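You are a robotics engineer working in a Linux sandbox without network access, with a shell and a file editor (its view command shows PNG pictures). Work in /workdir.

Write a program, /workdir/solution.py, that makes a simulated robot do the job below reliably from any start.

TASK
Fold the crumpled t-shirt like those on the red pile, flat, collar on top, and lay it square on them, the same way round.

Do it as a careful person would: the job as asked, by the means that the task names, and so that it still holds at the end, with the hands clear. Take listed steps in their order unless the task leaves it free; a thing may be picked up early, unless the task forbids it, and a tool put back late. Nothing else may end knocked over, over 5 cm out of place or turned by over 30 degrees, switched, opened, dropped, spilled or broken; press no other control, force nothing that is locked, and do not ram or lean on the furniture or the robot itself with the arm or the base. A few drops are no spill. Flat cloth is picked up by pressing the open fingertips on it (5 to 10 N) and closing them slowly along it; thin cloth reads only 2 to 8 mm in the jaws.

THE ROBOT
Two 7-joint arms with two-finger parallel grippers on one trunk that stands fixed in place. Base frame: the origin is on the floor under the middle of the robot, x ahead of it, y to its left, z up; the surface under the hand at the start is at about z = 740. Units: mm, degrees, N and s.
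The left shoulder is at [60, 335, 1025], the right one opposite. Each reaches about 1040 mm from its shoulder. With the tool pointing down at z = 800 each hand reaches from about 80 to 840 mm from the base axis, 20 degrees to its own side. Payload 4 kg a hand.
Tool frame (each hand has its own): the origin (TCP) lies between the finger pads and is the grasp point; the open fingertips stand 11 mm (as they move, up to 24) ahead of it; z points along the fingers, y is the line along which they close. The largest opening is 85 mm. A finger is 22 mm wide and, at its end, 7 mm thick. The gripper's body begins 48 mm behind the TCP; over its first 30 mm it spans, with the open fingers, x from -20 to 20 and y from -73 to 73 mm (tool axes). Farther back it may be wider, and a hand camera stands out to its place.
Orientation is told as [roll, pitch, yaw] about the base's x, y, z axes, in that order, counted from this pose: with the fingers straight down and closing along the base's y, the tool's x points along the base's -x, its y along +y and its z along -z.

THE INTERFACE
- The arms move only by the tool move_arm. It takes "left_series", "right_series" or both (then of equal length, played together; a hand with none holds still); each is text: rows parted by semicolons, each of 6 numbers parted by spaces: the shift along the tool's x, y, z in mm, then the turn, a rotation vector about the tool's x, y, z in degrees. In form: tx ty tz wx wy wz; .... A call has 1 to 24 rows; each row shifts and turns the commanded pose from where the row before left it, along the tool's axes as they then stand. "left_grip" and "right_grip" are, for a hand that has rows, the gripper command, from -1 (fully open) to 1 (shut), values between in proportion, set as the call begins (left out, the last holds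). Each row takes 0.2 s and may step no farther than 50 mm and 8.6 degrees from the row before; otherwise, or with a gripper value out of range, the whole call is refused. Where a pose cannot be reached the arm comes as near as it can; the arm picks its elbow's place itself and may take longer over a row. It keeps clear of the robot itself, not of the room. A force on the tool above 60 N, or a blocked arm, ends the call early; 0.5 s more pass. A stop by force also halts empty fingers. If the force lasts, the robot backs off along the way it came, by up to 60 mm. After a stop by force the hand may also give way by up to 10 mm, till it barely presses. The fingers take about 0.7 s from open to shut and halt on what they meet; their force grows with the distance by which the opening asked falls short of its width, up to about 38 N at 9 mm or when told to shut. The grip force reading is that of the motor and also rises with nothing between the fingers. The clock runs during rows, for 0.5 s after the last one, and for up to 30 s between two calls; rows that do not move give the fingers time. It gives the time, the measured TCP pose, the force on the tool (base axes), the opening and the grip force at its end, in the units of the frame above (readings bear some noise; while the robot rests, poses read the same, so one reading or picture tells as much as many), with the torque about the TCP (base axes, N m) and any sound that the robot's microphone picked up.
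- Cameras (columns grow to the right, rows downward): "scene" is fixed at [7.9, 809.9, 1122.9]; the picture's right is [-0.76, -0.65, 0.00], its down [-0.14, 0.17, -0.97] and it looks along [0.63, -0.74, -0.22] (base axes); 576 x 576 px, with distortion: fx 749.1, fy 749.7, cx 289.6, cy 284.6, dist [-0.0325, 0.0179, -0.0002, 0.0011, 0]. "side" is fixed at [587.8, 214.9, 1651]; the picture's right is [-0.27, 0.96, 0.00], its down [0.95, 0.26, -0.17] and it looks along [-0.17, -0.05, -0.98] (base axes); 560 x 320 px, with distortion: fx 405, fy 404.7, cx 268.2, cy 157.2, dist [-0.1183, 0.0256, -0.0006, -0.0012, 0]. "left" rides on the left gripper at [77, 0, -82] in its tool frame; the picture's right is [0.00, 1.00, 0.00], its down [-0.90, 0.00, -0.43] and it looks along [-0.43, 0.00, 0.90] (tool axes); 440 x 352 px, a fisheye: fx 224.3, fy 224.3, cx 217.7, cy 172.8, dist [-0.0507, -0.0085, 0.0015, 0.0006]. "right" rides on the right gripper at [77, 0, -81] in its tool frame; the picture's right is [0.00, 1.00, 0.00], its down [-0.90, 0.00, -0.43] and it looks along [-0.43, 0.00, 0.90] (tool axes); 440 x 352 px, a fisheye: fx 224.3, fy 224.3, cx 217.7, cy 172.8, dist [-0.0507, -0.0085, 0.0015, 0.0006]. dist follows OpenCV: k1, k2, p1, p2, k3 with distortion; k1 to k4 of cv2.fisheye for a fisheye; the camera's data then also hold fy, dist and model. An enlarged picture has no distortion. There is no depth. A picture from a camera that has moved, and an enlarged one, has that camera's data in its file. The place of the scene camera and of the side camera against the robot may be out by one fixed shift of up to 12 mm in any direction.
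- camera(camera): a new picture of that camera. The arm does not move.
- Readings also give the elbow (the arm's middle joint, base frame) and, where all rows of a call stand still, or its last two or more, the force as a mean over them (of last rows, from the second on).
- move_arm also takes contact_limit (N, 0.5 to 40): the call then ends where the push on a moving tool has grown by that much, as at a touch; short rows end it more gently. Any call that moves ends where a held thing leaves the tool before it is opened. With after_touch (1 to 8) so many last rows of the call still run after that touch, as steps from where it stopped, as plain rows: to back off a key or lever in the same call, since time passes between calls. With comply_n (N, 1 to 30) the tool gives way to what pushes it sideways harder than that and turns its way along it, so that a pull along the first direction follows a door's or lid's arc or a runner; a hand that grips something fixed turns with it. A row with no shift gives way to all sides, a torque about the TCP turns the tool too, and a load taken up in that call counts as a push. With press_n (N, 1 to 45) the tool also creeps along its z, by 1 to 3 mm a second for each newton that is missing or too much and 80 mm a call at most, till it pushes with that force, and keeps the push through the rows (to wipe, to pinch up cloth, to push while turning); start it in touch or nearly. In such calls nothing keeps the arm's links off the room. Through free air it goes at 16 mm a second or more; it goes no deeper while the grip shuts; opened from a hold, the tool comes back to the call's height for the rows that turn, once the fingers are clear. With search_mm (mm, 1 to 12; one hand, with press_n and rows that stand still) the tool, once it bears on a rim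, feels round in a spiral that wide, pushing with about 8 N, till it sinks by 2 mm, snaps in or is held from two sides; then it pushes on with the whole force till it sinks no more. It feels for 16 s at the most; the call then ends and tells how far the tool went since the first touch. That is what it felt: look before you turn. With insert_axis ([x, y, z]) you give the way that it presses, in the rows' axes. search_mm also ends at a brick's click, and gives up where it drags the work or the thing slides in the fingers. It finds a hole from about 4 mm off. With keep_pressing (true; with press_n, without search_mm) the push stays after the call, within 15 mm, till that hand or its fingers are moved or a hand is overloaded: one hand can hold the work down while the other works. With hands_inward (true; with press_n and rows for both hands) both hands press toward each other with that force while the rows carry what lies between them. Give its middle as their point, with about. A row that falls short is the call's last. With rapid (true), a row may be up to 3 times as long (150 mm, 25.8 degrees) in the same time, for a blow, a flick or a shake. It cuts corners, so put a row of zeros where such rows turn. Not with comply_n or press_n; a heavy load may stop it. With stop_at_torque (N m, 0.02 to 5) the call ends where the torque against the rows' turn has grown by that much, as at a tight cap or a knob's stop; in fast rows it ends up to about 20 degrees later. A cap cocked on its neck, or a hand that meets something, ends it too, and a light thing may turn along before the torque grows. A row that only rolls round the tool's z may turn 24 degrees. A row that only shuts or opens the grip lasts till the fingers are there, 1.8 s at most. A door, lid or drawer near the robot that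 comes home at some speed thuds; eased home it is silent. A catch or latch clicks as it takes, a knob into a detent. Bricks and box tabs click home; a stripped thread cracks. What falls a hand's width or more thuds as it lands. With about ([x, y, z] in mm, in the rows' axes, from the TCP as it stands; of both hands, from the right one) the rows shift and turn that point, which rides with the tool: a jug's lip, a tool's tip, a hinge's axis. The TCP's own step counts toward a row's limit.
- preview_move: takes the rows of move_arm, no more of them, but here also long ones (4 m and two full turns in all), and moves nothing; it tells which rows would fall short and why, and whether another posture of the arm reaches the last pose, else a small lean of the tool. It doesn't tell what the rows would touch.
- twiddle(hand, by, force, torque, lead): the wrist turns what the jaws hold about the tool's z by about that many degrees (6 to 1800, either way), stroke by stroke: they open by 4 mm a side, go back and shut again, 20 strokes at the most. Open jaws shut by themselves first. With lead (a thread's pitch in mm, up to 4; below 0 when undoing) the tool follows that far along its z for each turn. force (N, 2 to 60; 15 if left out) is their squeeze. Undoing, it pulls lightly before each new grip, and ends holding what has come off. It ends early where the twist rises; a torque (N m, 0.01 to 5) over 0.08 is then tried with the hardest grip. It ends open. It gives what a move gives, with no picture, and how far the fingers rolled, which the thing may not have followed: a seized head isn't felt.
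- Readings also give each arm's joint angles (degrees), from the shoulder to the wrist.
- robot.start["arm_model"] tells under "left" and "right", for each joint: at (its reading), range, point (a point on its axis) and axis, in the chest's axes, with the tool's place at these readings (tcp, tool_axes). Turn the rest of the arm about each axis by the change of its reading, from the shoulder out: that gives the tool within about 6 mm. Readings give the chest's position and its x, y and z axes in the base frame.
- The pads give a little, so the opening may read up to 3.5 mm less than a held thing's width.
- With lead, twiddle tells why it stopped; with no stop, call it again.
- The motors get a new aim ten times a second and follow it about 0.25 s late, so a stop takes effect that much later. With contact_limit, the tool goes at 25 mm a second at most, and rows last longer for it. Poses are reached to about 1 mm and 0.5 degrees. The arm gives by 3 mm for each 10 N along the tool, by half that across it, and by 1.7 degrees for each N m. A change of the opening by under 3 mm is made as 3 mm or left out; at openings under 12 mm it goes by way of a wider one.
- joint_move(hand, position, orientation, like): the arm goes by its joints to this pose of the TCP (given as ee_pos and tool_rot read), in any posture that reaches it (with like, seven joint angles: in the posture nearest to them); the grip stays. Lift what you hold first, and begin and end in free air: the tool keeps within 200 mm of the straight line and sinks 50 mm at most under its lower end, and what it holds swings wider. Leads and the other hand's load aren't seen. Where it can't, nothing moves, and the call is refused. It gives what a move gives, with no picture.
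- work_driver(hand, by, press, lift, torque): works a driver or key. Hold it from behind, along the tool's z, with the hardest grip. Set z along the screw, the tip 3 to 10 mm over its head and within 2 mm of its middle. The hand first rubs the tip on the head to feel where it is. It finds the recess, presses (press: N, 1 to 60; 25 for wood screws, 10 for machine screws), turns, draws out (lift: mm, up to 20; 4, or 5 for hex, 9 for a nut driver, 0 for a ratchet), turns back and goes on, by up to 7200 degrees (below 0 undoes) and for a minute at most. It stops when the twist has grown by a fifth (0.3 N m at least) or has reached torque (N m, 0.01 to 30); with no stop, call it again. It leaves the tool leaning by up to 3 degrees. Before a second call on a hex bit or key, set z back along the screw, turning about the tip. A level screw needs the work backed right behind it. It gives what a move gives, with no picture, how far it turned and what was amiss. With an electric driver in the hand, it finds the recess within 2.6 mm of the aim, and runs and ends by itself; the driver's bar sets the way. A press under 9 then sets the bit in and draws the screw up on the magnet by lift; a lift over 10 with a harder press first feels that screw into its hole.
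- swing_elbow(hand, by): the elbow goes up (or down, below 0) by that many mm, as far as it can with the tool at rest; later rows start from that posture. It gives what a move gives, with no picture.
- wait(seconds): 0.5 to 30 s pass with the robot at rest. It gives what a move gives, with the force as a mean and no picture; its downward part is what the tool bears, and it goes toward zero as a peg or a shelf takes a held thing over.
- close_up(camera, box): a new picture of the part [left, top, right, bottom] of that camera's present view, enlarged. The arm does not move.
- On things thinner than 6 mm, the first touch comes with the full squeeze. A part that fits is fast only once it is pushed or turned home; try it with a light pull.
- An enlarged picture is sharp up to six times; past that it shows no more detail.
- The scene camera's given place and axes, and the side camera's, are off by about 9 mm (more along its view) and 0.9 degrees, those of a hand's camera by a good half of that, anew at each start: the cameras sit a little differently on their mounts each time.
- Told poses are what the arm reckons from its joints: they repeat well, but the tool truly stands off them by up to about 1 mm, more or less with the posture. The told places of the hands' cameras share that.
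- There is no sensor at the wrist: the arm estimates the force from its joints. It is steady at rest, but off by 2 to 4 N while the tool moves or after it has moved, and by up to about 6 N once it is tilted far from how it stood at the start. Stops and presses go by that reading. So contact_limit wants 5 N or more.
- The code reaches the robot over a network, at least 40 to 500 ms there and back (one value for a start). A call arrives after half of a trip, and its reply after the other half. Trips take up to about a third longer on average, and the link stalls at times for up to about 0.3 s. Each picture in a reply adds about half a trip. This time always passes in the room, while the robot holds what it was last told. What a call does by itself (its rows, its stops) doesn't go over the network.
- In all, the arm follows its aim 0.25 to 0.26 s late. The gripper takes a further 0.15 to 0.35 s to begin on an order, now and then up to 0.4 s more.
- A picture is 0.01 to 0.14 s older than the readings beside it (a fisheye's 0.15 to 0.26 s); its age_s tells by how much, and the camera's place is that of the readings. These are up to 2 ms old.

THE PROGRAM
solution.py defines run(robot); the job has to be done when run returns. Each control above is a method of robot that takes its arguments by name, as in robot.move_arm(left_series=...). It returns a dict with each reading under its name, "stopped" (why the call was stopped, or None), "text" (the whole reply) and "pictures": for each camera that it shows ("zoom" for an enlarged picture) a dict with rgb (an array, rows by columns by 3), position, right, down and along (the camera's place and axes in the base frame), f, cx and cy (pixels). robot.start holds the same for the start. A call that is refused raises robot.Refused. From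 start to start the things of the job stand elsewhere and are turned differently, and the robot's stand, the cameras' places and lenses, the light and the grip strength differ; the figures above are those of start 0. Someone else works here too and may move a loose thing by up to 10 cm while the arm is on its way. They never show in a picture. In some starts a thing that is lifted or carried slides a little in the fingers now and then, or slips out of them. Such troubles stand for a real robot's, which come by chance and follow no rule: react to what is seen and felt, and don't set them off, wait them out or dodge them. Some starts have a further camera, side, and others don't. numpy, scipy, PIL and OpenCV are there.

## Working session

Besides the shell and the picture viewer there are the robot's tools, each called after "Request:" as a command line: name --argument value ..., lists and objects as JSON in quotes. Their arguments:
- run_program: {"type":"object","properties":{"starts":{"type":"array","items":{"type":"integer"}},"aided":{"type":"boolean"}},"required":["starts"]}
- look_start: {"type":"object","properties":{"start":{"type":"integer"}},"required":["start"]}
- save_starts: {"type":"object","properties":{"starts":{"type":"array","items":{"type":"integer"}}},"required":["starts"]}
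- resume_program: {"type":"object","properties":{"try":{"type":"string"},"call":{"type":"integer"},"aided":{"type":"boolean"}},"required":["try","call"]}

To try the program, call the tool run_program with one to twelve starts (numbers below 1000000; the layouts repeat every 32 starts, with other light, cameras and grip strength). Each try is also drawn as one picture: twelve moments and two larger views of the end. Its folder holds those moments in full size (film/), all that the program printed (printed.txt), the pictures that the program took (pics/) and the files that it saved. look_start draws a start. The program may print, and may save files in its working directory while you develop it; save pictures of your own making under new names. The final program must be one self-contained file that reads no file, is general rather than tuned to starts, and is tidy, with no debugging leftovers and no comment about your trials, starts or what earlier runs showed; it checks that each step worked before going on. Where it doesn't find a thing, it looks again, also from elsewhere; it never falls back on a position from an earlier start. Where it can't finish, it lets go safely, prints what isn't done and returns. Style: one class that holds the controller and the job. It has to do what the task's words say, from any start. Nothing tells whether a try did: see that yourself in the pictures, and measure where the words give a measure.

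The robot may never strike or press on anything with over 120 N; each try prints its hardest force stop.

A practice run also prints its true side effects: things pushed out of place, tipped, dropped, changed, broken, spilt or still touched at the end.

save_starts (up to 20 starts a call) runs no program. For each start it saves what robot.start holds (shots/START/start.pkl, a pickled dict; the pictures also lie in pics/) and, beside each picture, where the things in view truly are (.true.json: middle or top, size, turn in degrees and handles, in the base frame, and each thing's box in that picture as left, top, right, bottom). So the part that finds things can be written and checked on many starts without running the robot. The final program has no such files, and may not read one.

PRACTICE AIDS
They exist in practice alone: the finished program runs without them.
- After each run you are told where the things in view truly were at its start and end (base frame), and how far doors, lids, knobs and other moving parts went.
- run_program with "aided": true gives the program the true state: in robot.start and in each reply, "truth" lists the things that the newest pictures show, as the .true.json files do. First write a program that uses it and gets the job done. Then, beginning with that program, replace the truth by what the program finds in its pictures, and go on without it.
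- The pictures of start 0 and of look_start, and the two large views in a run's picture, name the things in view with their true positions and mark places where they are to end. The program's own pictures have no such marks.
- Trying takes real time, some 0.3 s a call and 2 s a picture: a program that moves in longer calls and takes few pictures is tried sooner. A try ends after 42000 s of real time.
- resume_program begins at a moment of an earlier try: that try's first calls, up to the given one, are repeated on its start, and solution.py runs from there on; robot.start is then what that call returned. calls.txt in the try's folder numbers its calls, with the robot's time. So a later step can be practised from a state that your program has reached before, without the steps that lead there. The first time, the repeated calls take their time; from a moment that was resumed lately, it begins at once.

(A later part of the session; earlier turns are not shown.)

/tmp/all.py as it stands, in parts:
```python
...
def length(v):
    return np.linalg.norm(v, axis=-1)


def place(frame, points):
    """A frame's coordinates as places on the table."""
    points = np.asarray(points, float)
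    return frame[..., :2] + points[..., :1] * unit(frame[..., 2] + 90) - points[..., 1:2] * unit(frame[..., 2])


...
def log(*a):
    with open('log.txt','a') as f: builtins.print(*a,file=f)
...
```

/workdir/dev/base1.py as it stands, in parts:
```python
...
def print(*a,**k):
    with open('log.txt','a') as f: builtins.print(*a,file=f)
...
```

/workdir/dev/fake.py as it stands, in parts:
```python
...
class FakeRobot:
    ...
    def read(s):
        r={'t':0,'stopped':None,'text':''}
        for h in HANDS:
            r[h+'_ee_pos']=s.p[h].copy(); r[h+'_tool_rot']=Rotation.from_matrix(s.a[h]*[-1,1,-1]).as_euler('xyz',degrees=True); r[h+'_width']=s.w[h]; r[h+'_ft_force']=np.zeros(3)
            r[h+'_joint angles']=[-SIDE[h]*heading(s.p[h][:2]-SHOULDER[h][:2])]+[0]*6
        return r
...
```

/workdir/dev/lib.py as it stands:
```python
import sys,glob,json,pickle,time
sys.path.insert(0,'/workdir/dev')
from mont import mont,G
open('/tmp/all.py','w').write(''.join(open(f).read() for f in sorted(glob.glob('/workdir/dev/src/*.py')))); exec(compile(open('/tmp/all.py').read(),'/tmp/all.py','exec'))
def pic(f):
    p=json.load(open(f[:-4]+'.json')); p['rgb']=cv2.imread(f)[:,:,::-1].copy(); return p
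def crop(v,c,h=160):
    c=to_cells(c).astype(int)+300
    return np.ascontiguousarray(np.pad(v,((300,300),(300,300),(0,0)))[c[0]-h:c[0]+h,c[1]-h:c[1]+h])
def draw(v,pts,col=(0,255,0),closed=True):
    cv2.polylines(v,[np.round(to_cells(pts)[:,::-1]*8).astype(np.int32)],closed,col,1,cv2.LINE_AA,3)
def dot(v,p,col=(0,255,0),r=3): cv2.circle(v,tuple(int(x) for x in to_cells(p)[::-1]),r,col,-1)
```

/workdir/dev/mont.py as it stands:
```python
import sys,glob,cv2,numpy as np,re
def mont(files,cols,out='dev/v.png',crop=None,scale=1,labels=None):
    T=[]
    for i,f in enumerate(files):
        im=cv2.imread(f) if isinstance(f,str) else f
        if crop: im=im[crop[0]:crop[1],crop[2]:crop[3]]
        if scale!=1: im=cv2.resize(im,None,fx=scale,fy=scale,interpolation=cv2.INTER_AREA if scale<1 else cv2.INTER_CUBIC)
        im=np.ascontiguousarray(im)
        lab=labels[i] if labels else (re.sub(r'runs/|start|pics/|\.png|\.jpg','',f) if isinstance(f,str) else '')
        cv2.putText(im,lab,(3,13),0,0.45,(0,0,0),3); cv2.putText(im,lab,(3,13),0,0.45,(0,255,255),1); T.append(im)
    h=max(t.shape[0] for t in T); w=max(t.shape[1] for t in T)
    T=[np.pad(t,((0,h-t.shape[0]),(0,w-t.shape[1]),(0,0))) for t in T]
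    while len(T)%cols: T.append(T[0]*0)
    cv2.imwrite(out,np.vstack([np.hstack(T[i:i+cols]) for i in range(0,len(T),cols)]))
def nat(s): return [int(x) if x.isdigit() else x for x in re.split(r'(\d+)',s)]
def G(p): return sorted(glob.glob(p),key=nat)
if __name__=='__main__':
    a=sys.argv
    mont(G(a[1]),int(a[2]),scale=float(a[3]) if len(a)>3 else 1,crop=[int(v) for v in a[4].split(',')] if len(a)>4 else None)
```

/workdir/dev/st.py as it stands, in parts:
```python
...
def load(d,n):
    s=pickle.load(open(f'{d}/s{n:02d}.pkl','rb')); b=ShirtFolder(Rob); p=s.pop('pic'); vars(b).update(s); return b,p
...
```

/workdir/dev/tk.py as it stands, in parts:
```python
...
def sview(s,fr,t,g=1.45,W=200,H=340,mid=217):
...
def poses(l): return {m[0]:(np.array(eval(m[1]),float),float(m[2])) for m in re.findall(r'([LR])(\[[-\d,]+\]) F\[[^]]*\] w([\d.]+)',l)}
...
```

```bash
cd /workdir && grep -hE "^      (!|preview)" runs/020_*/log.txt | sed -E 's/[0-9.]+/N/g' | cut -c1-170 | sort | uniq -c | sort -rn | head -20; grep -vE "truth|plan" runs/020_start14/log.txt | grep -B3 -A1 "trouble the left hand fell" | cut -c1-250 | head -60
```

```text
     25       ! right hand out of reach, approached as far as the arm can: row N (row N: joint N at its end (N is at the shoulder); short by N mm and N degrees)
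     22       ! left hand out of reach, approached as far as the arm can: row N (row N: the arm would meet the other arm; short by N mm and N degrees)
      2       preview left hand would fall short: row N, N, N (row N: the arm would meet the other arm; short by N mm and N degrees; another posture of the arm reaches the last p
      1       preview left hand would fall short: row N, N, N, N, N, N (row N: the arm would meet the other arm; short by N mm and N degrees; no clear posture reaches the last po
      1       preview left hand would fall short: row N, N (row N: the arm would meet the other arm; short by N mm and N degrees; no clear posture reaches the last pose from here
      1       preview left hand would fall short: row N, N (row N: the arm would meet the other arm; short by N mm and N degrees; another posture of the arm reaches the last pose
      1       preview left hand would fall short: row N (row N: the arm would meet the robot's body; short by N mm and N degrees; another posture of the arm reaches the last pose
      1       preview left hand would fall short: row N (row N: the arm would meet the other arm; short by N mm and N degrees; no clear posture reaches the last pose from here)
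      1       ! right hand out of reach, approached as far as the arm can: row N (row N: the arm would meet the other arm; short by N mm and N degrees)
      1       ! left hand out of reach, approached as far as the arm can: row N (row N: the arm would meet the robot's body; short by N mm and N degrees)
[ 4754] #260 t=643.8 pinch>park>travel 4r  L[430,620,1021,30,0,0] F[2.3,0.5,-1.1] w84.6 q[-28,22,15,79,-5,79,13] R[432,-525,1019,-30,0,0] F[1.0,-0.9,0.0] w85.0 q[14,22,61,90,-20,79,19]
[ 4758] #261 t=648.3 pinch>pinch>travel 8r  L[246,-271,841,2,4,-1] F[1.1,0.6,-1.2] w31.6 q[68,52,-16,60,18,68,-87] R[430,-523,1020,-30,0,0] F[1.7,-0.3,-0.8] w31.6 q[15,22,61,90,-19,80,18]
      ! left hand out of reach, approached as far as the arm can: row 8 (row 8: the arm would meet the other arm; short by 39.0 mm and 1.0 degrees)
  * trouble the left hand fell short
[ 4759] #262 t=650.4 recover>let_go>grip 1r  L[245,-272,841,2,4,-1] F[1.6,-0.3,-0.3] w44.9 q[68,52,-16,60,18,69,-87] R[430,-523,1020,-30,0,0] F[1.2,-0.2,-1.5] w44.9 q[15,22,61,90,-20,80,18]
--
[ 4768] #268 t=661.4 pinch>park>travel 4r  L[430,619,1021,30,-1,0] F[1.3,1.2,-1.4] w84.6 q[-27,23,17,78,-6,80,14] R[430,-526,1020,-30,0,0] F[2.1,0.8,0.8] w84.6 q[15,23,63,90,-21,81,20]
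[ 4771] #269 t=665.4 pinch>pinch>travel 8r  L[247,-275,835,2,4,0] F[-0.5,-0.1,-1.3] w32.4 q[68,54,-16,58,18,69,-86] R[430,-523,1021,-30,0,0] F[-0.5,-1.2,0.3] w32.4 q[16,22,63,90,-20,80,19]
      ! left hand out of reach, approached as far as the arm can: row 8 (row 8: the arm would meet the other arm; short by 36.0 mm and 1.0 degrees)
  * trouble the left hand fell short
[ 4772] #270 t=666.8 recover>let_go>grip 1r  L[247,-274,835,1,4,0] F[0.8,-0.5,-1.9] w45.2 q[68,54,-16,58,18,69,-85] R[430,-523,1021,-30,1,0] F[0.0,-0.6,0.2] w45.6 q[16,22,63,91,-20,79,19]
--
[ 5102] #290 t=716.2 pinch>park>travel 4r  L[430,621,1020,30,0,0] F[-0.4,-0.6,-1.7] w85.0 q[-28,23,16,79,-6,79,14] R[429,-523,1021,-30,0,0] F[0.8,-1.7,-0.5] w85.0 q[16,22,63,90,-20,80,19]
[ 5104] #291 t=719.7 pinch>pinch>travel 8r  L[446,-149,839,-27,0,0] F[1.4,-0.8,-0.5] w32.4 q[46,51,-11,62,9,68,-29] R[641,-416,829,-75,0,0] F[-0.2,-0.5,0.7] w32.4 q[17,56,56,72,-46,74,-37]
      ! left hand out of reach, approached as far as the arm can: row 8 (row 8: the arm would meet the other arm; short by 36.0 mm and 3.0 degrees)
  * trouble the left hand fell short
[ 5106] #292 t=721.9 recover>let_go>grip 1r  L[445,-150,838,-27,0,0] F[0.5,-0.1,0.3] w45.2 q[46,51,-11,62,9,67,-29] R[641,-417,829,-75,0,0] F[0.2,-0.6,0.6] w45.2 q[17,56,56,72,-46,74,-37]
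--
[ 5520] #314 t=776.9 pinch>park>travel 4r  L[431,620,1020,30,0,0] F[-0.6,0.1,-1.1] w85.0 q[-31,23,11,78,-5,79,12] R[428,-524,1020,-30,0,0] F[1.6,-0.4,0.7] w84.6 q[7,19,49,90,-15,78,13]
[ 5523] #315 t=781.0 pinch>pinch>travel 8r  L[470,-169,836,-13,0,0] F[1.0,0.0,-1.4] w32.0 q[47,56,-10,51,9,73,-42] R[717,-366,831,-30,0,0] F[2.3,0.1,-1.8] w31.6 q[8,59,32,49,-28,77,-14]
      ! left hand out of reach, approached as far as the arm can: row 8 (row 8: the arm would meet the other arm; short by 46.0 mm and 2.0 degrees)
  * trouble the left hand fell short
[ 5524] #316 t=783.1 recover>let_go>grip 1r  L[471,-171,837,-13,0,0] F[0.3,1.4,-1.4] w45.2 q[47,56,-10,51,9,74,-42] R[717,-366,830,-30,0,0] F[2.1,0.4,-1.5] w44.9 q[8,60,32,49,-28,77,-14]
--
[ 5534] #323 t=798.6 pinch>park>travel 4r  L[430,620,1020,30,0,0] F[2.1,-0.1,-1.0] w85.0 q[-77,49,-89,77,50,98,-32] R[431,-523,1020,-30,0,0] F[1.7,-2.7,0.2] w84.6 q[3,18,41,89,-12,77,10]
[ 5537] #324 t=802.6 pinch>pinch>travel 8r  L[479,-193,837,-14,1,0] F[1.2,-1.1,-1.1] w32.0 q[35,70,-66,42,60,89,-59] R[713,-366,831,-30,1,0] F[2.2,-2.1,0.4] w32.4 q[8,58,32,52,-28,75,-13]
      ! left hand out of reach, approached as far as the arm can: row 8 (row 8: the arm would meet the other arm; short by 24.0 mm and 1.0 degrees)
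  * trouble the left hand fell short
[ 5538] #325 t=805.0 recover>let_go>grip 1r  L[478,-192,836,-14,1,0] F[0.7,2.1,-1.6] w45.2 q[35,70,-66,43,60,88,-60] R[712,-367,831,-30,1,0] F[1.5,-2.1,0.0] w45.2 q[8,58,32,52,-28,75,-13]
--
[ 5547] #332 t=817.6 pinch>park>travel 4r  L[430,621,1020,30,0,0] F[-0.2,-0.1,1.1] w85.0 q[-77,48,-87,77,48,97,-32] R[433,-524,1019,-30,0,0] F[2.5,0.4,1.6] w85.0 q[3,18,42,90,-12,77,10]
[ 5551] #333 t=822.2 pinch>pinch>travel 8r  L[481,-199,836,-113,0,0] F[0.0,0.8,-1.0] w31.6 q[36,74,-76,39,70,94,40] R[710,-367,829,-30,0,0] F[1.5,-1.0,-1.0] w32.4 q[6,58,25,52,-21,74,-16]
      ! left hand out of reach, approached as far as the arm can: row 8 (row 8: the arm would meet the other arm; short by 35.0 mm and 6.0 degrees)
  * trouble the left hand fell short
[ 5551] #334 t=823.7 recover>let_go>grip 1r  L[481,-199,836,-113,0,0] F[0.3,0.8,-1.0] w45.6 q[36,74,-76,39,70,94,40] R[710,-367,829,-30,0,0] F[1.5,-0.9,-0.7] w45.2 q[6,58,25,52,-21,74,-16]
--
[ 9722] #537 t=1354.3 pinch>park>travel 6r  L[430,620,1020,30,0,0] F[1.1,0.7,-0.9] w84.6 q[-2,30,60,80,-26,85,32] R[431,-524,1020,-30,0,0] F[0.8,-0.2,0.7] w85.0 q[-49,18,-30,88,9,76,-11]
[ 9726] #538 t=1358.8 pinch>pinch>travel 8r  L[929,-195,828,-34,65,-5] F[4.0,0.2,-0.1] w31.6 q[29,82,2,26,-48,10,44] R[553,-308,831,58,4,0] F[2.3,0.6,-0.8] w32.4 q[-27,44,-45,94,33,53,30]
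[ 9731] #540 t=1360.2 hang_and_lay>pinch>pinch 1r  L[924,-195,776,-32,66,0] F[2.1,0.0,-3.8] w31.6 q[30,86,-5,28,-47,-1,52] R[553,-309,796,57,5,0] F[0.6,-0.8,0.6] w32.4 q[-26,46,-43,97,35,48,28]
  * trouble the left hand fell short
[ 9734] #541 t=1362.4 recover>let_go>grip 1r  L[927,-197,793,-32,67,0] F[5.0,0.9,-2.9] w44.9 q[30,86,-3,28,-48,0,51] R[553,-309,796,57,5,0] F[0.6,-0.9,0.4] w45.2 q[-26,46,-43,97,35,48,28]
```

```bash
cd /workdir && cat > dev/sl.py <<'EOF'
from tk import *
for d in G(sys.argv[1]):
    op=None; out=[]
    Ls=open(d+'/log.txt').read().split('\n')
    for i,l in enumerate(Ls):
        if '* OP' in l: op=l.split()[2]; k=0
        elif 'pinch>grip' in l and op in('hem','shoulders','spread','turn_over'):
            P=poses(l); k=0
            if len(P)==2: a0=length(P['L'][0][:2]-P['R'][0][:2]); w0=(P['L'][1],P['R'][1])
        elif re.search(r'(lay_flat|spread|turn_over)>hang_and_lay \d',l):
            k+=1; P=poses(l)
            if len(P)<2: continue
            a=length(P['L'][0][:2]-P['R'][0][:2]); F=[np.array(eval(f)) for f in re.findall(r'F(\[[^]]*\])',l)]; u=(P['L'][0][:2]-P['R'][0][:2])/a; ten=(F[1][:2]-F[0][:2])@u/2
            if k==1: a1=a
            if k==2 or 'left the tool' in l: out.append(f"{op[:3]} {a0:.0f}>{a1:.0f}>{a:.0f} T{ten:.0f}"+(' touch' if 'stopped' in l and 'left the' not in l else '')+(f' SLIP{k} w{w0}' if 'left the tool' in l else ''))
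    print(d[9:],' | '.join(o for o in out if not o.startswith('spr') or 'SLIP' in o))
EOF
python3 dev/sl.py 'runs/020_*'
```

```text
start12 hem 285>267>309 T2 | sho 310>294>332 T4 touch
start13 hem 269>256>305 T4 | sho 301>286>335 T3 touch | hem 282>270>306 T3 | sho 304>288>350 T0 SLIP2 w(5.1, 4.5) | spr 344>331>331 T-0 SLIP1 w(4.8, 2.4) | hem 269>257>304 T5 | tur 304>292>315 T2 | hem 308>294>309 T0 | hem 233>218>280 T1 touch | tur 288>273>301 T2 | hem 294>282>309 T1 | hem 262>252>307 T4 | hem 280>264>307 T3
start14 hem 262>249>302 T4 | sho 296>284>336 T4 touch | hem 271>260>292 T3 touch | sho 312>298>346 T4 touch | hem 273>262>295 T2 touch | sho 316>306>348 T3 | hem 259>243>248 T-1 | hem 259>243>301 T-1 SLIP3 w(5.1, 6.6) | tur 264>250>273 T-0
start15 hem 248>232>236 T2 | sho 301>291>344 T5 touch | hem 288>272>274 T1 | sho 290>278>332 T5 touch | hem 273>260>257 T-1 | sho 282>270>303 T2 touch
start16 hem 273>260>308 T3 | sho 295>281>335 T4 touch | hem 275>260>307 T1 | hem 247>235>306 T4 | sho 280>269>346 T5 | hem 275>261>307 T3
start17 hem 276>262>306 T3 | tur 278>268>287 T1 | hem 288>271>310 T0 | hem 271>257>300 T4 | hem 264>253>300 T4 | tur 304>289>312 T2 | hem 272>262>307 T3 | hem 284>266>308 T2 | sho 306>291>345 T4 | hem 276>261>307 T2 | sho 308>295>344 T6 | hem 279>261>307 T3 | sho 302>291>338 T5 touch | hem 278>268>307 T4
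start18 hem 277>261>307 T6 | sho 303>290>339 T3 touch | hem 246>233>292 T6 touch | hem 303>287>310 T4 | hem 276>264>308 T5 | tur 320>306>329 T4 | hem 254>245>303 T6 | tur 309>296>319 T3 | hem 247>239>291 T4 touch
start19 hem 250>238>310 T1 SLIP2 w(4.3, 5.0) | spr 266>258>258 T1 SLIP1 w(7.6, 4.0) | hem 270>252>307 T3 | tur 293>279>305 T2 | hem 280>269>309 T3 | sho 301>286>347 T4 | hem 282>272>307 T4 | sho 310>296>349 T4 | hem 280>265>305 T3 | sho 305>289>344 T3 touch | hem 284>271>307 T3 | sho 313>296>346 T3
start20 hem 258>245>293 T2 touch | tur 290>278>302 T1 | hem 259>245>296 T4 touch | sho 282>269>345 T4 | hem 282>269>308 T3 | sho 309>296>345 T5 | spr 326>311>402 T0 SLIP2 w(3.6, 4.8)
start21 hem 271>256>308 T2 | tur 324>307>324 T1 | hem 257>244>303 T3 | sho 295>286>313 T2 touch | hem 276>264>307 T3 | sho 302>290>329 T4 touch | hem 262>253>296 T2 touch | sho 294>277>317 T2 touch | hem 277>257>297 T1 touch | hem 275>263>307 T2 | tur 317>302>328 T2 | hem 251>237>290 T1 touch
start22 hem 290>276>310 T1 | sho 295>279>328 T1 touch | hem 283>271>310 T1 | tur 290>276>299 T2 | hem 235>228>281 T2 touch
start23 hem 275>261>305 T4 | sho 301>290>351 T1 SLIP2 w(4.4, 4.4) | hem 276>256>305 T4 | tur 290>273>300 T2 | hem 249>237>294 T3 touch | hem 269>254>292 T3 touch | sho 313>301>344 T5 touch | hem 275>260>309 T4 | hem 278>262>300 T3 touch | sho 306>296>350 T1 SLIP2 w(4.4, 4.0) | hem 274>258>308 T3 | tur 295>276>302 T0 | hem 245>233>305 T3 | sho 303>289>348 T3
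```

```bash
cd /workdir && python3 dev/seq.py 020 17 0 8 && cat dev/seq.py
```

```text
import sys; sys.path.insert(0,'dev')
from mont import *
fs=[]; n=int(sys.argv[3]) if len(sys.argv)>3 else 0; C=int(sys.argv[4]) if len(sys.argv)>4 else 9
for s in sys.argv[2].split(','):
    f=G(f'runs/{sys.argv[1]}_start{s}/c*.png')[n:]; fs+=f+[np.zeros((320,320,3),np.uint8)]*(-len(f)%C)
mont(fs,C,scale=1800/C/300,crop=(10,320,10,310))
```

View /workdir/dev/v.png

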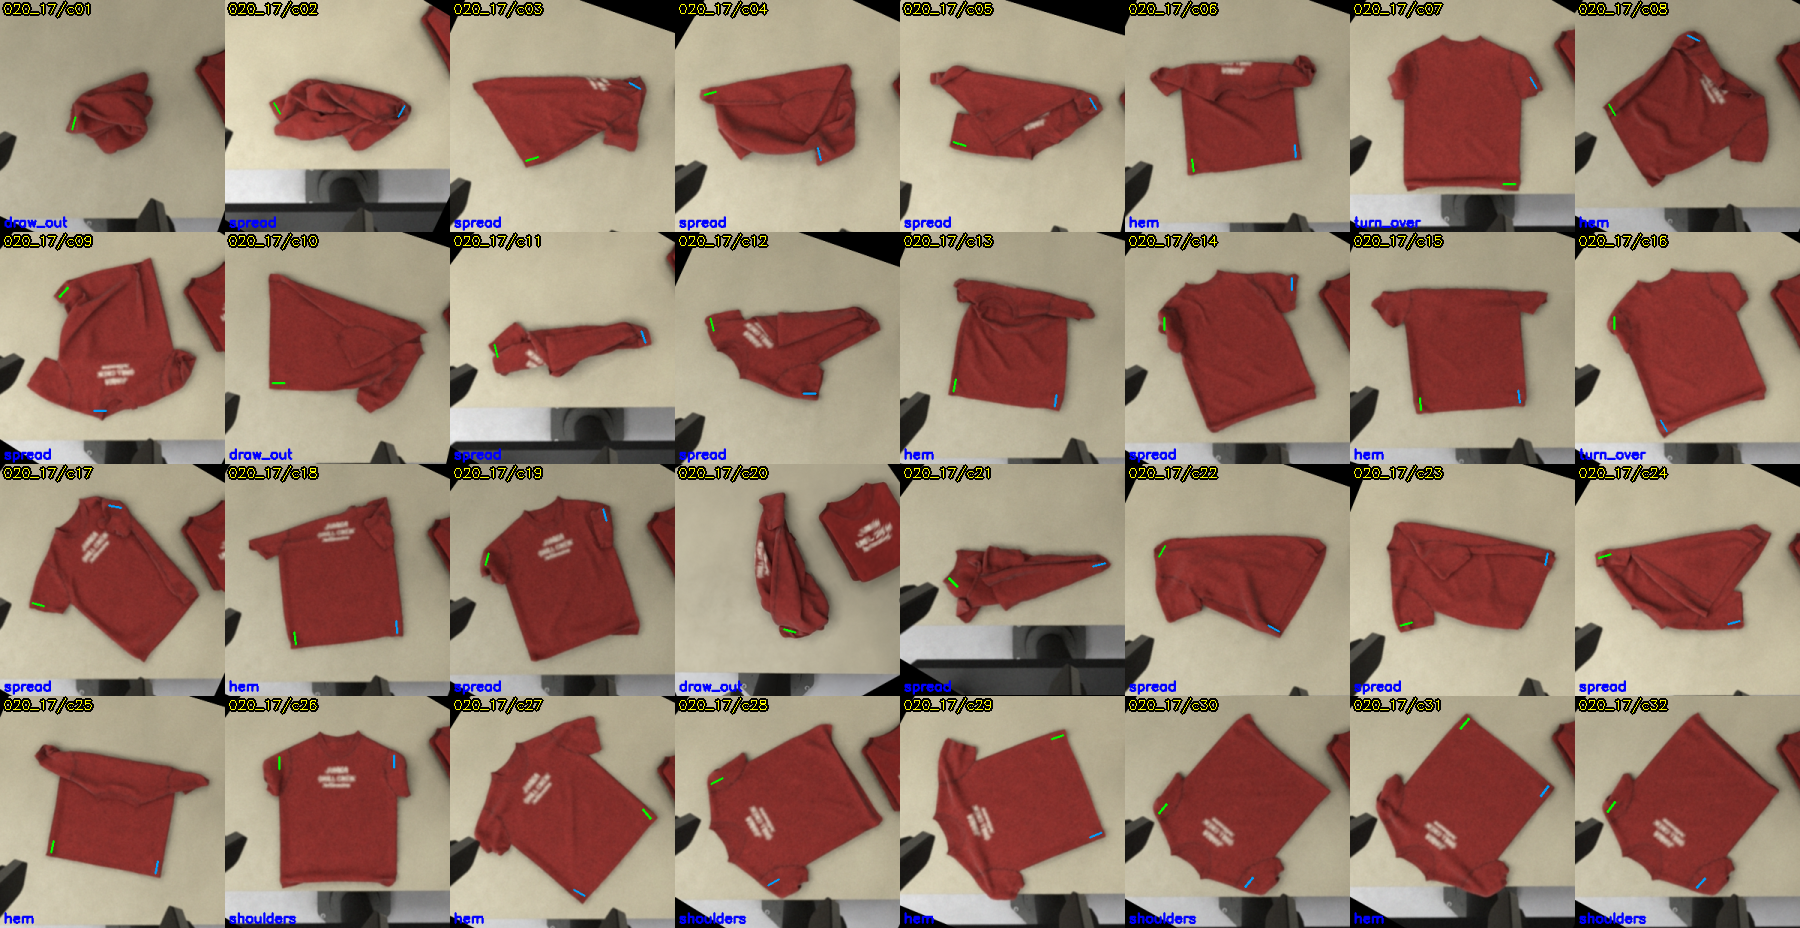

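```bash
cd /workdir && cat > dev/af.py <<'EOF'
# results of one kind of op, in the fitted frame
from tk import *
T=[];L=[]
for d in G(sys.argv[1]):
    op=None; got=None
    for l in open(d+'/log.txt'):
        if '* OP' in l:
            op=l.split()[2]; lay=np.array(re.search(r'\[([^]]*)\]',l).group(1).split(),float)
            if got: L[-1]+=' >'+op[:4]; got=None
        elif '* trouble' in l: op=None
        elif '* SEE' in l and op==sys.argv[2]:
            n=int(l.split()[2]); s=pickle.load(open(f'{d}/s{n:02d}.pkl','rb'))
            fr=np.r_[place(lay,(0,428)),lay[2]+180] if op=='hem' else np.r_[place(lay,(0,-70)),lay[2]] if op=='shoulders' else lay
            T.append(sview(s,fr,None,2.7,200,200)); L.append(f'{d[14:]}/{n}'); got=1; op=None
a=int(sys.argv[3]) if len(sys.argv)>3 else 0
print(len(T)); mont(T[a:a+45],9,labels=L[a:a+45],scale=1)
EOF
python3 dev/af.py 'runs/020_*' hem; grep -n -A22 "def lay_flat" dev/src019/d_job.py | head -50; grep -vE "truth|plan" runs/020_start17/log.txt | awk '/SEE 19/{p=1} p' | head -22 | sed -E 's/ q\[[^]]*\]//g' | cut -c1-200
```

```text
59
  * SEE 19 at call 313 area 118992 print 3792
  * fit [747.9 130.4  18. ] {} body [ 9.5 19.9 41.5 45.9] print 3792 [  3.1 122. ]
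  * fit [783.6 156.   18.7] {} body [ 7.9 22.3 43.  47. ] print 3792 [ -8.2 164. ]
  * OP spread [710. 140.  10.]
[ 6255] #314 t=780.0 pinch>park>travel 6r  L[427,621,1019,30,0,0] F[-0.5,1.3,0.7] w84.8 R[430,-620,1020,-30,0,0] F[1.1,-0.3,-0.1] w84.8
[ 6257] #315 t=783.1 pinch>pinch>travel 9r  L[600,276,830,75,0,0] F[-1.1,0.6,1.2] w31.5 R[716,-38,830,105,3,-2] F[0.6,-0.9,0.1] w31.5
[ 6258] #317 t=784.3 hang_and_lay>pinch>pinch 1r  L[600,277,794,75,0,0] F[-1.4,1.3,1.0] w31.5 R[717,-37,797,105,2,0] F[1.1,-0.5,1.8] w31.5
[ 6277] #318 t=787.3 pinch>pinch>touch_down 6r  L[598,277,743,75,0,0] F[-0.7,-1.0,5.6] w32.0 R[715,-38,743,105,2,0] F[-0.8,-0.8,7.5] w32.0
[ 6365] #319 t=793.0 pinch>pinch>grip 1r  L[598,276,743,74,0,0] F[-1.2,-0.4,7.6] w6.0 R[716,-37,744,105,2,0] F[1.0,0.0,8.2] w5.2
[ 6415] #320 t=797.2 open_out>spread>hang_and_lay 13r  L[298,229,1099,65,0,0] F[1.1,1.1,-0.8] w4.8 R[355,-82,1098,94,0,0] F[-0.4,-0.7,0.4] w5.2
[ 6444] #321 t=799.8 open_out>spread>hang_and_lay 2r stopped in row 2 (right hand): the force on the tool changed by as much as was asked; the  L[291,265,1101,65,0,0] F[-1.2,0.6,0.7] w4.0 R[360,-118,1
[ 6489] #322 t=803.6 spread>hang_and_lay>lay_down 11r  L[617,312,792,64,0,0] F[0.2,-0.5,-0.1] w0.0 R[681,-51,793,95,1,-1] F[-0.1,-1.1,0.6] w5.2
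[ 6535] #323 t=807.1 spread>hang_and_lay>lay_down 2r  L[666,321,745,65,0,0] F[-1.0,0.2,-1.2] w0.0 R[730,-45,747,94,1,-2] F[-0.6,-0.4,3.0] w5.2
[ 6554] #324 t=808.6 hang_and_lay>lay_down>grip 1r  L[666,321,746,65,0,0] F[-1.1,0.2,-1.2] w32.0 R[730,-45,746,94,1,-2] F[1.2,-0.3,3.3] w32.0
[ 6565] #325 t=809.8 spread>hang_and_lay>lay_down 2r  L[677,323,810,65,0,0] F[-0.2,-0.3,-0.3] w32.0 R[741,-42,809,95,1,-5] F[0.9,-0.5,-0.4] w32.0
[ 6567] #326 t=812.8 look>look>travel 8r  L[500,132,1181,-25,18,0] F[1.5,-0.1,1.8] w85.2 R[428,-620,1020,-30,0,0] F[0.3,-0.2,-0.2] w85.2
[ 6570] #329 t=816.4 look>look>travel 8r  L[431,620,1018,30,0,0] F[-1.4,0.0,0.2] w85.2 R[494,-91,1179,29,18,0] F[0.9,-0.3,-0.1] w85.2
  * SEE 20 at call 331 area 41224 print 0
  * OP draw_out [ 470. -115.  -80.]
[ 6575] #332 t=821.0 pinch>park>travel 6r  L[430,620,1020,30,0,0] F[-0.7,-0.7,0.8] w85.2 R[433,-619,1021,-30,0,0] F[1.0,-0.4,-0.5] w85.2
[ 6577] #333 t=824.1 pinch>pinch>travel 6r  L[395,-77,831,-15,3,0] F[0.6,0.1,-0.9] w32.5 R[429,-622,1019,-30,0,0] F[1.0,-0.4,-0.3] w32.0
[ 6578] #335 t=826.1 draw_out>pinch>pinch 1r  L[390,-79,793,-15,4,0] F[-0.1,0.4,-0.2] w32.5
```

View /workdir/dev/v.png

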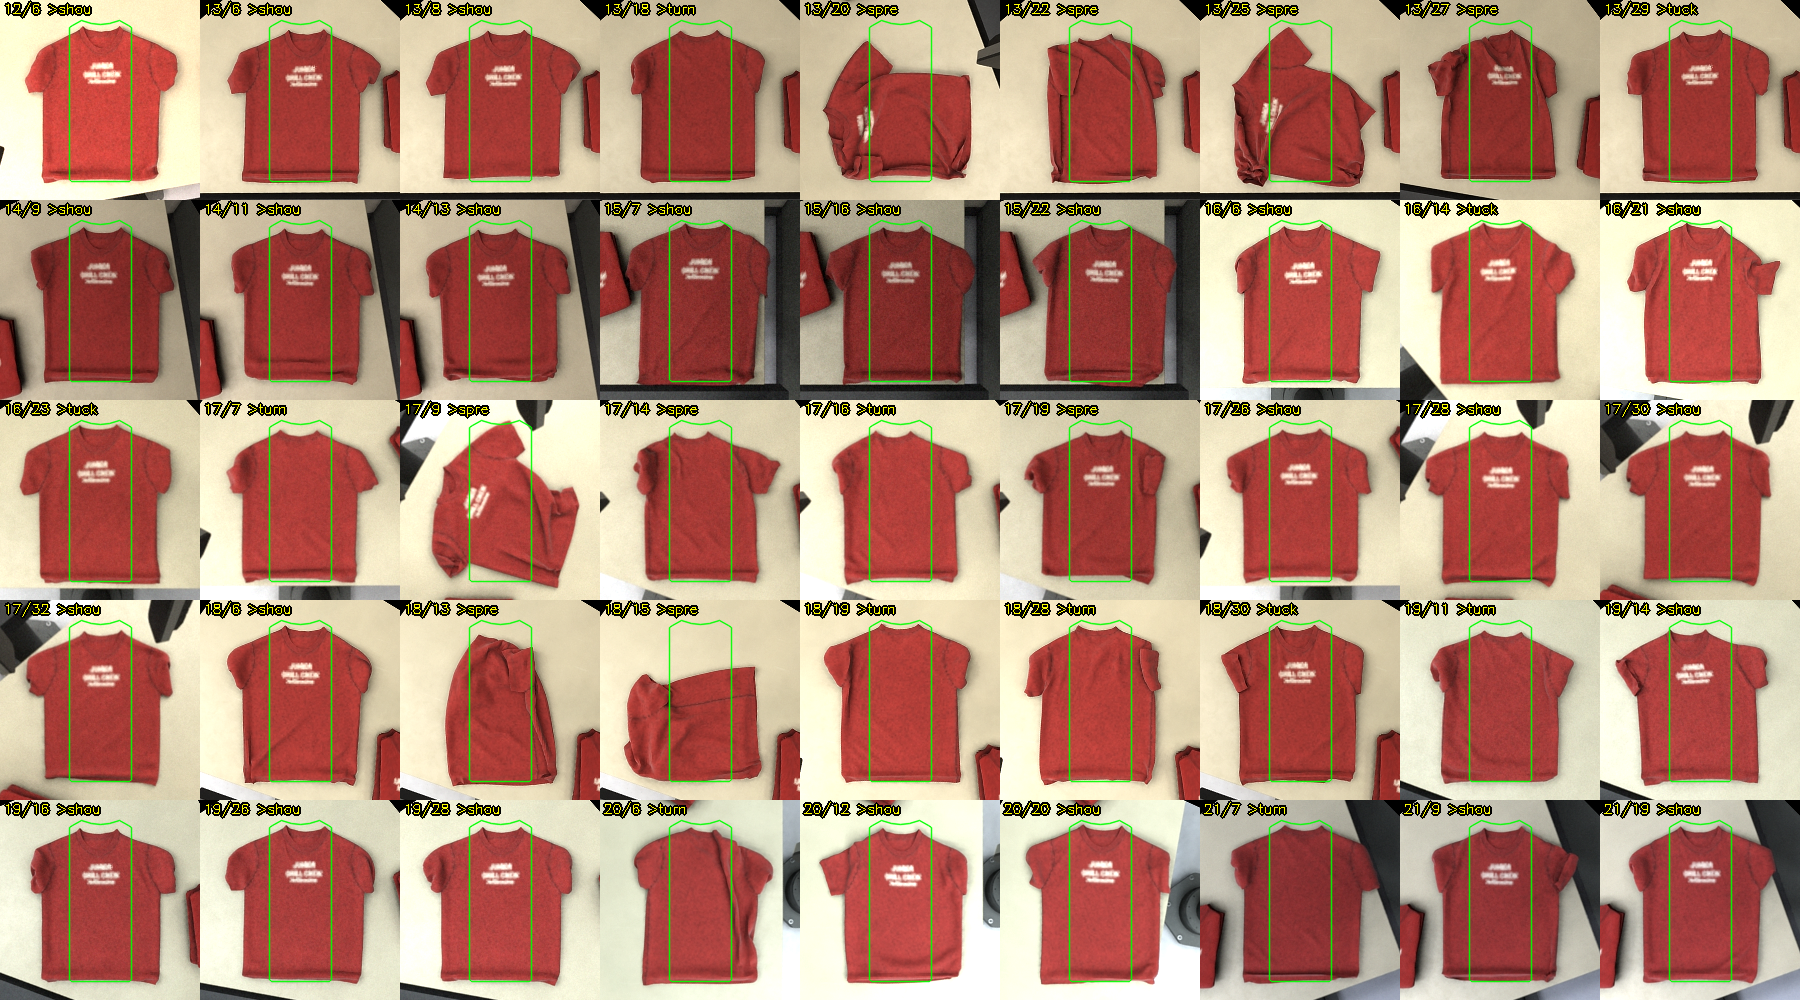

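```bash
cd /workdir && ls runs/025_start16 runs/025_start16/pics | head -40; python3 - <<'EOF'
import cv2,numpy as np,glob
a=cv2.imread('runs/024_start16/lab.png')[720:1080,:400]; b=cv2.imread('runs/025_start16/lab.png')[720:1080,400:800]
f=sorted(glob.glob('runs/025_start16/film/*'))
print(f)
cv2.imwrite('dev/v.png',cv2.resize(cv2.convertScaleAbs(np.hstack([a,b]),alpha=1.15),None,fx=1.8,fy=1.8,interpolation=cv2.INTER_CUBIC))
EOF
```

```text
runs/025_start16:
c10.png
calls.txt
film
film.png
lab.png
log.txt
pics
printed.txt
s10.pkl
solution.py

runs/025_start16/pics:
231_left.json
231_left.png
232_zoom.json
232_zoom.png
240_scene.json
240_scene.png
241_zoom.json
241_zoom.png
242_left.json
242_left.png
243_right.json
243_right.png
245_scene.json
245_scene.png
246_left.json
246_left.png
247_right.json
247_right.png
249_scene.json
249_scene.png
250_zoom.json
250_zoom.png
251_left.json
251_left.png
252_right.json
252_right.png
258_right.json
['runs/025_start16/film/00_388s.png', 'runs/025_start16/film/01_410s.png', 'runs/025_start16/film/02_410s.png', 'runs/025_start16/film/03_433s.png', 'runs/025_start16/film/04_458s.png', 'runs/025_start16/film/05_465s.png', 'runs/025_start16/film/06_465s.png', 'runs/025_start16/film/07_470s.png', 'runs/025_start16/film/08_477s.png', 'runs/025_start16/film/09_493s.png', 'runs/025_start16/film/10_493s.png', 'runs/025_start16/film/11_494s.png']
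```

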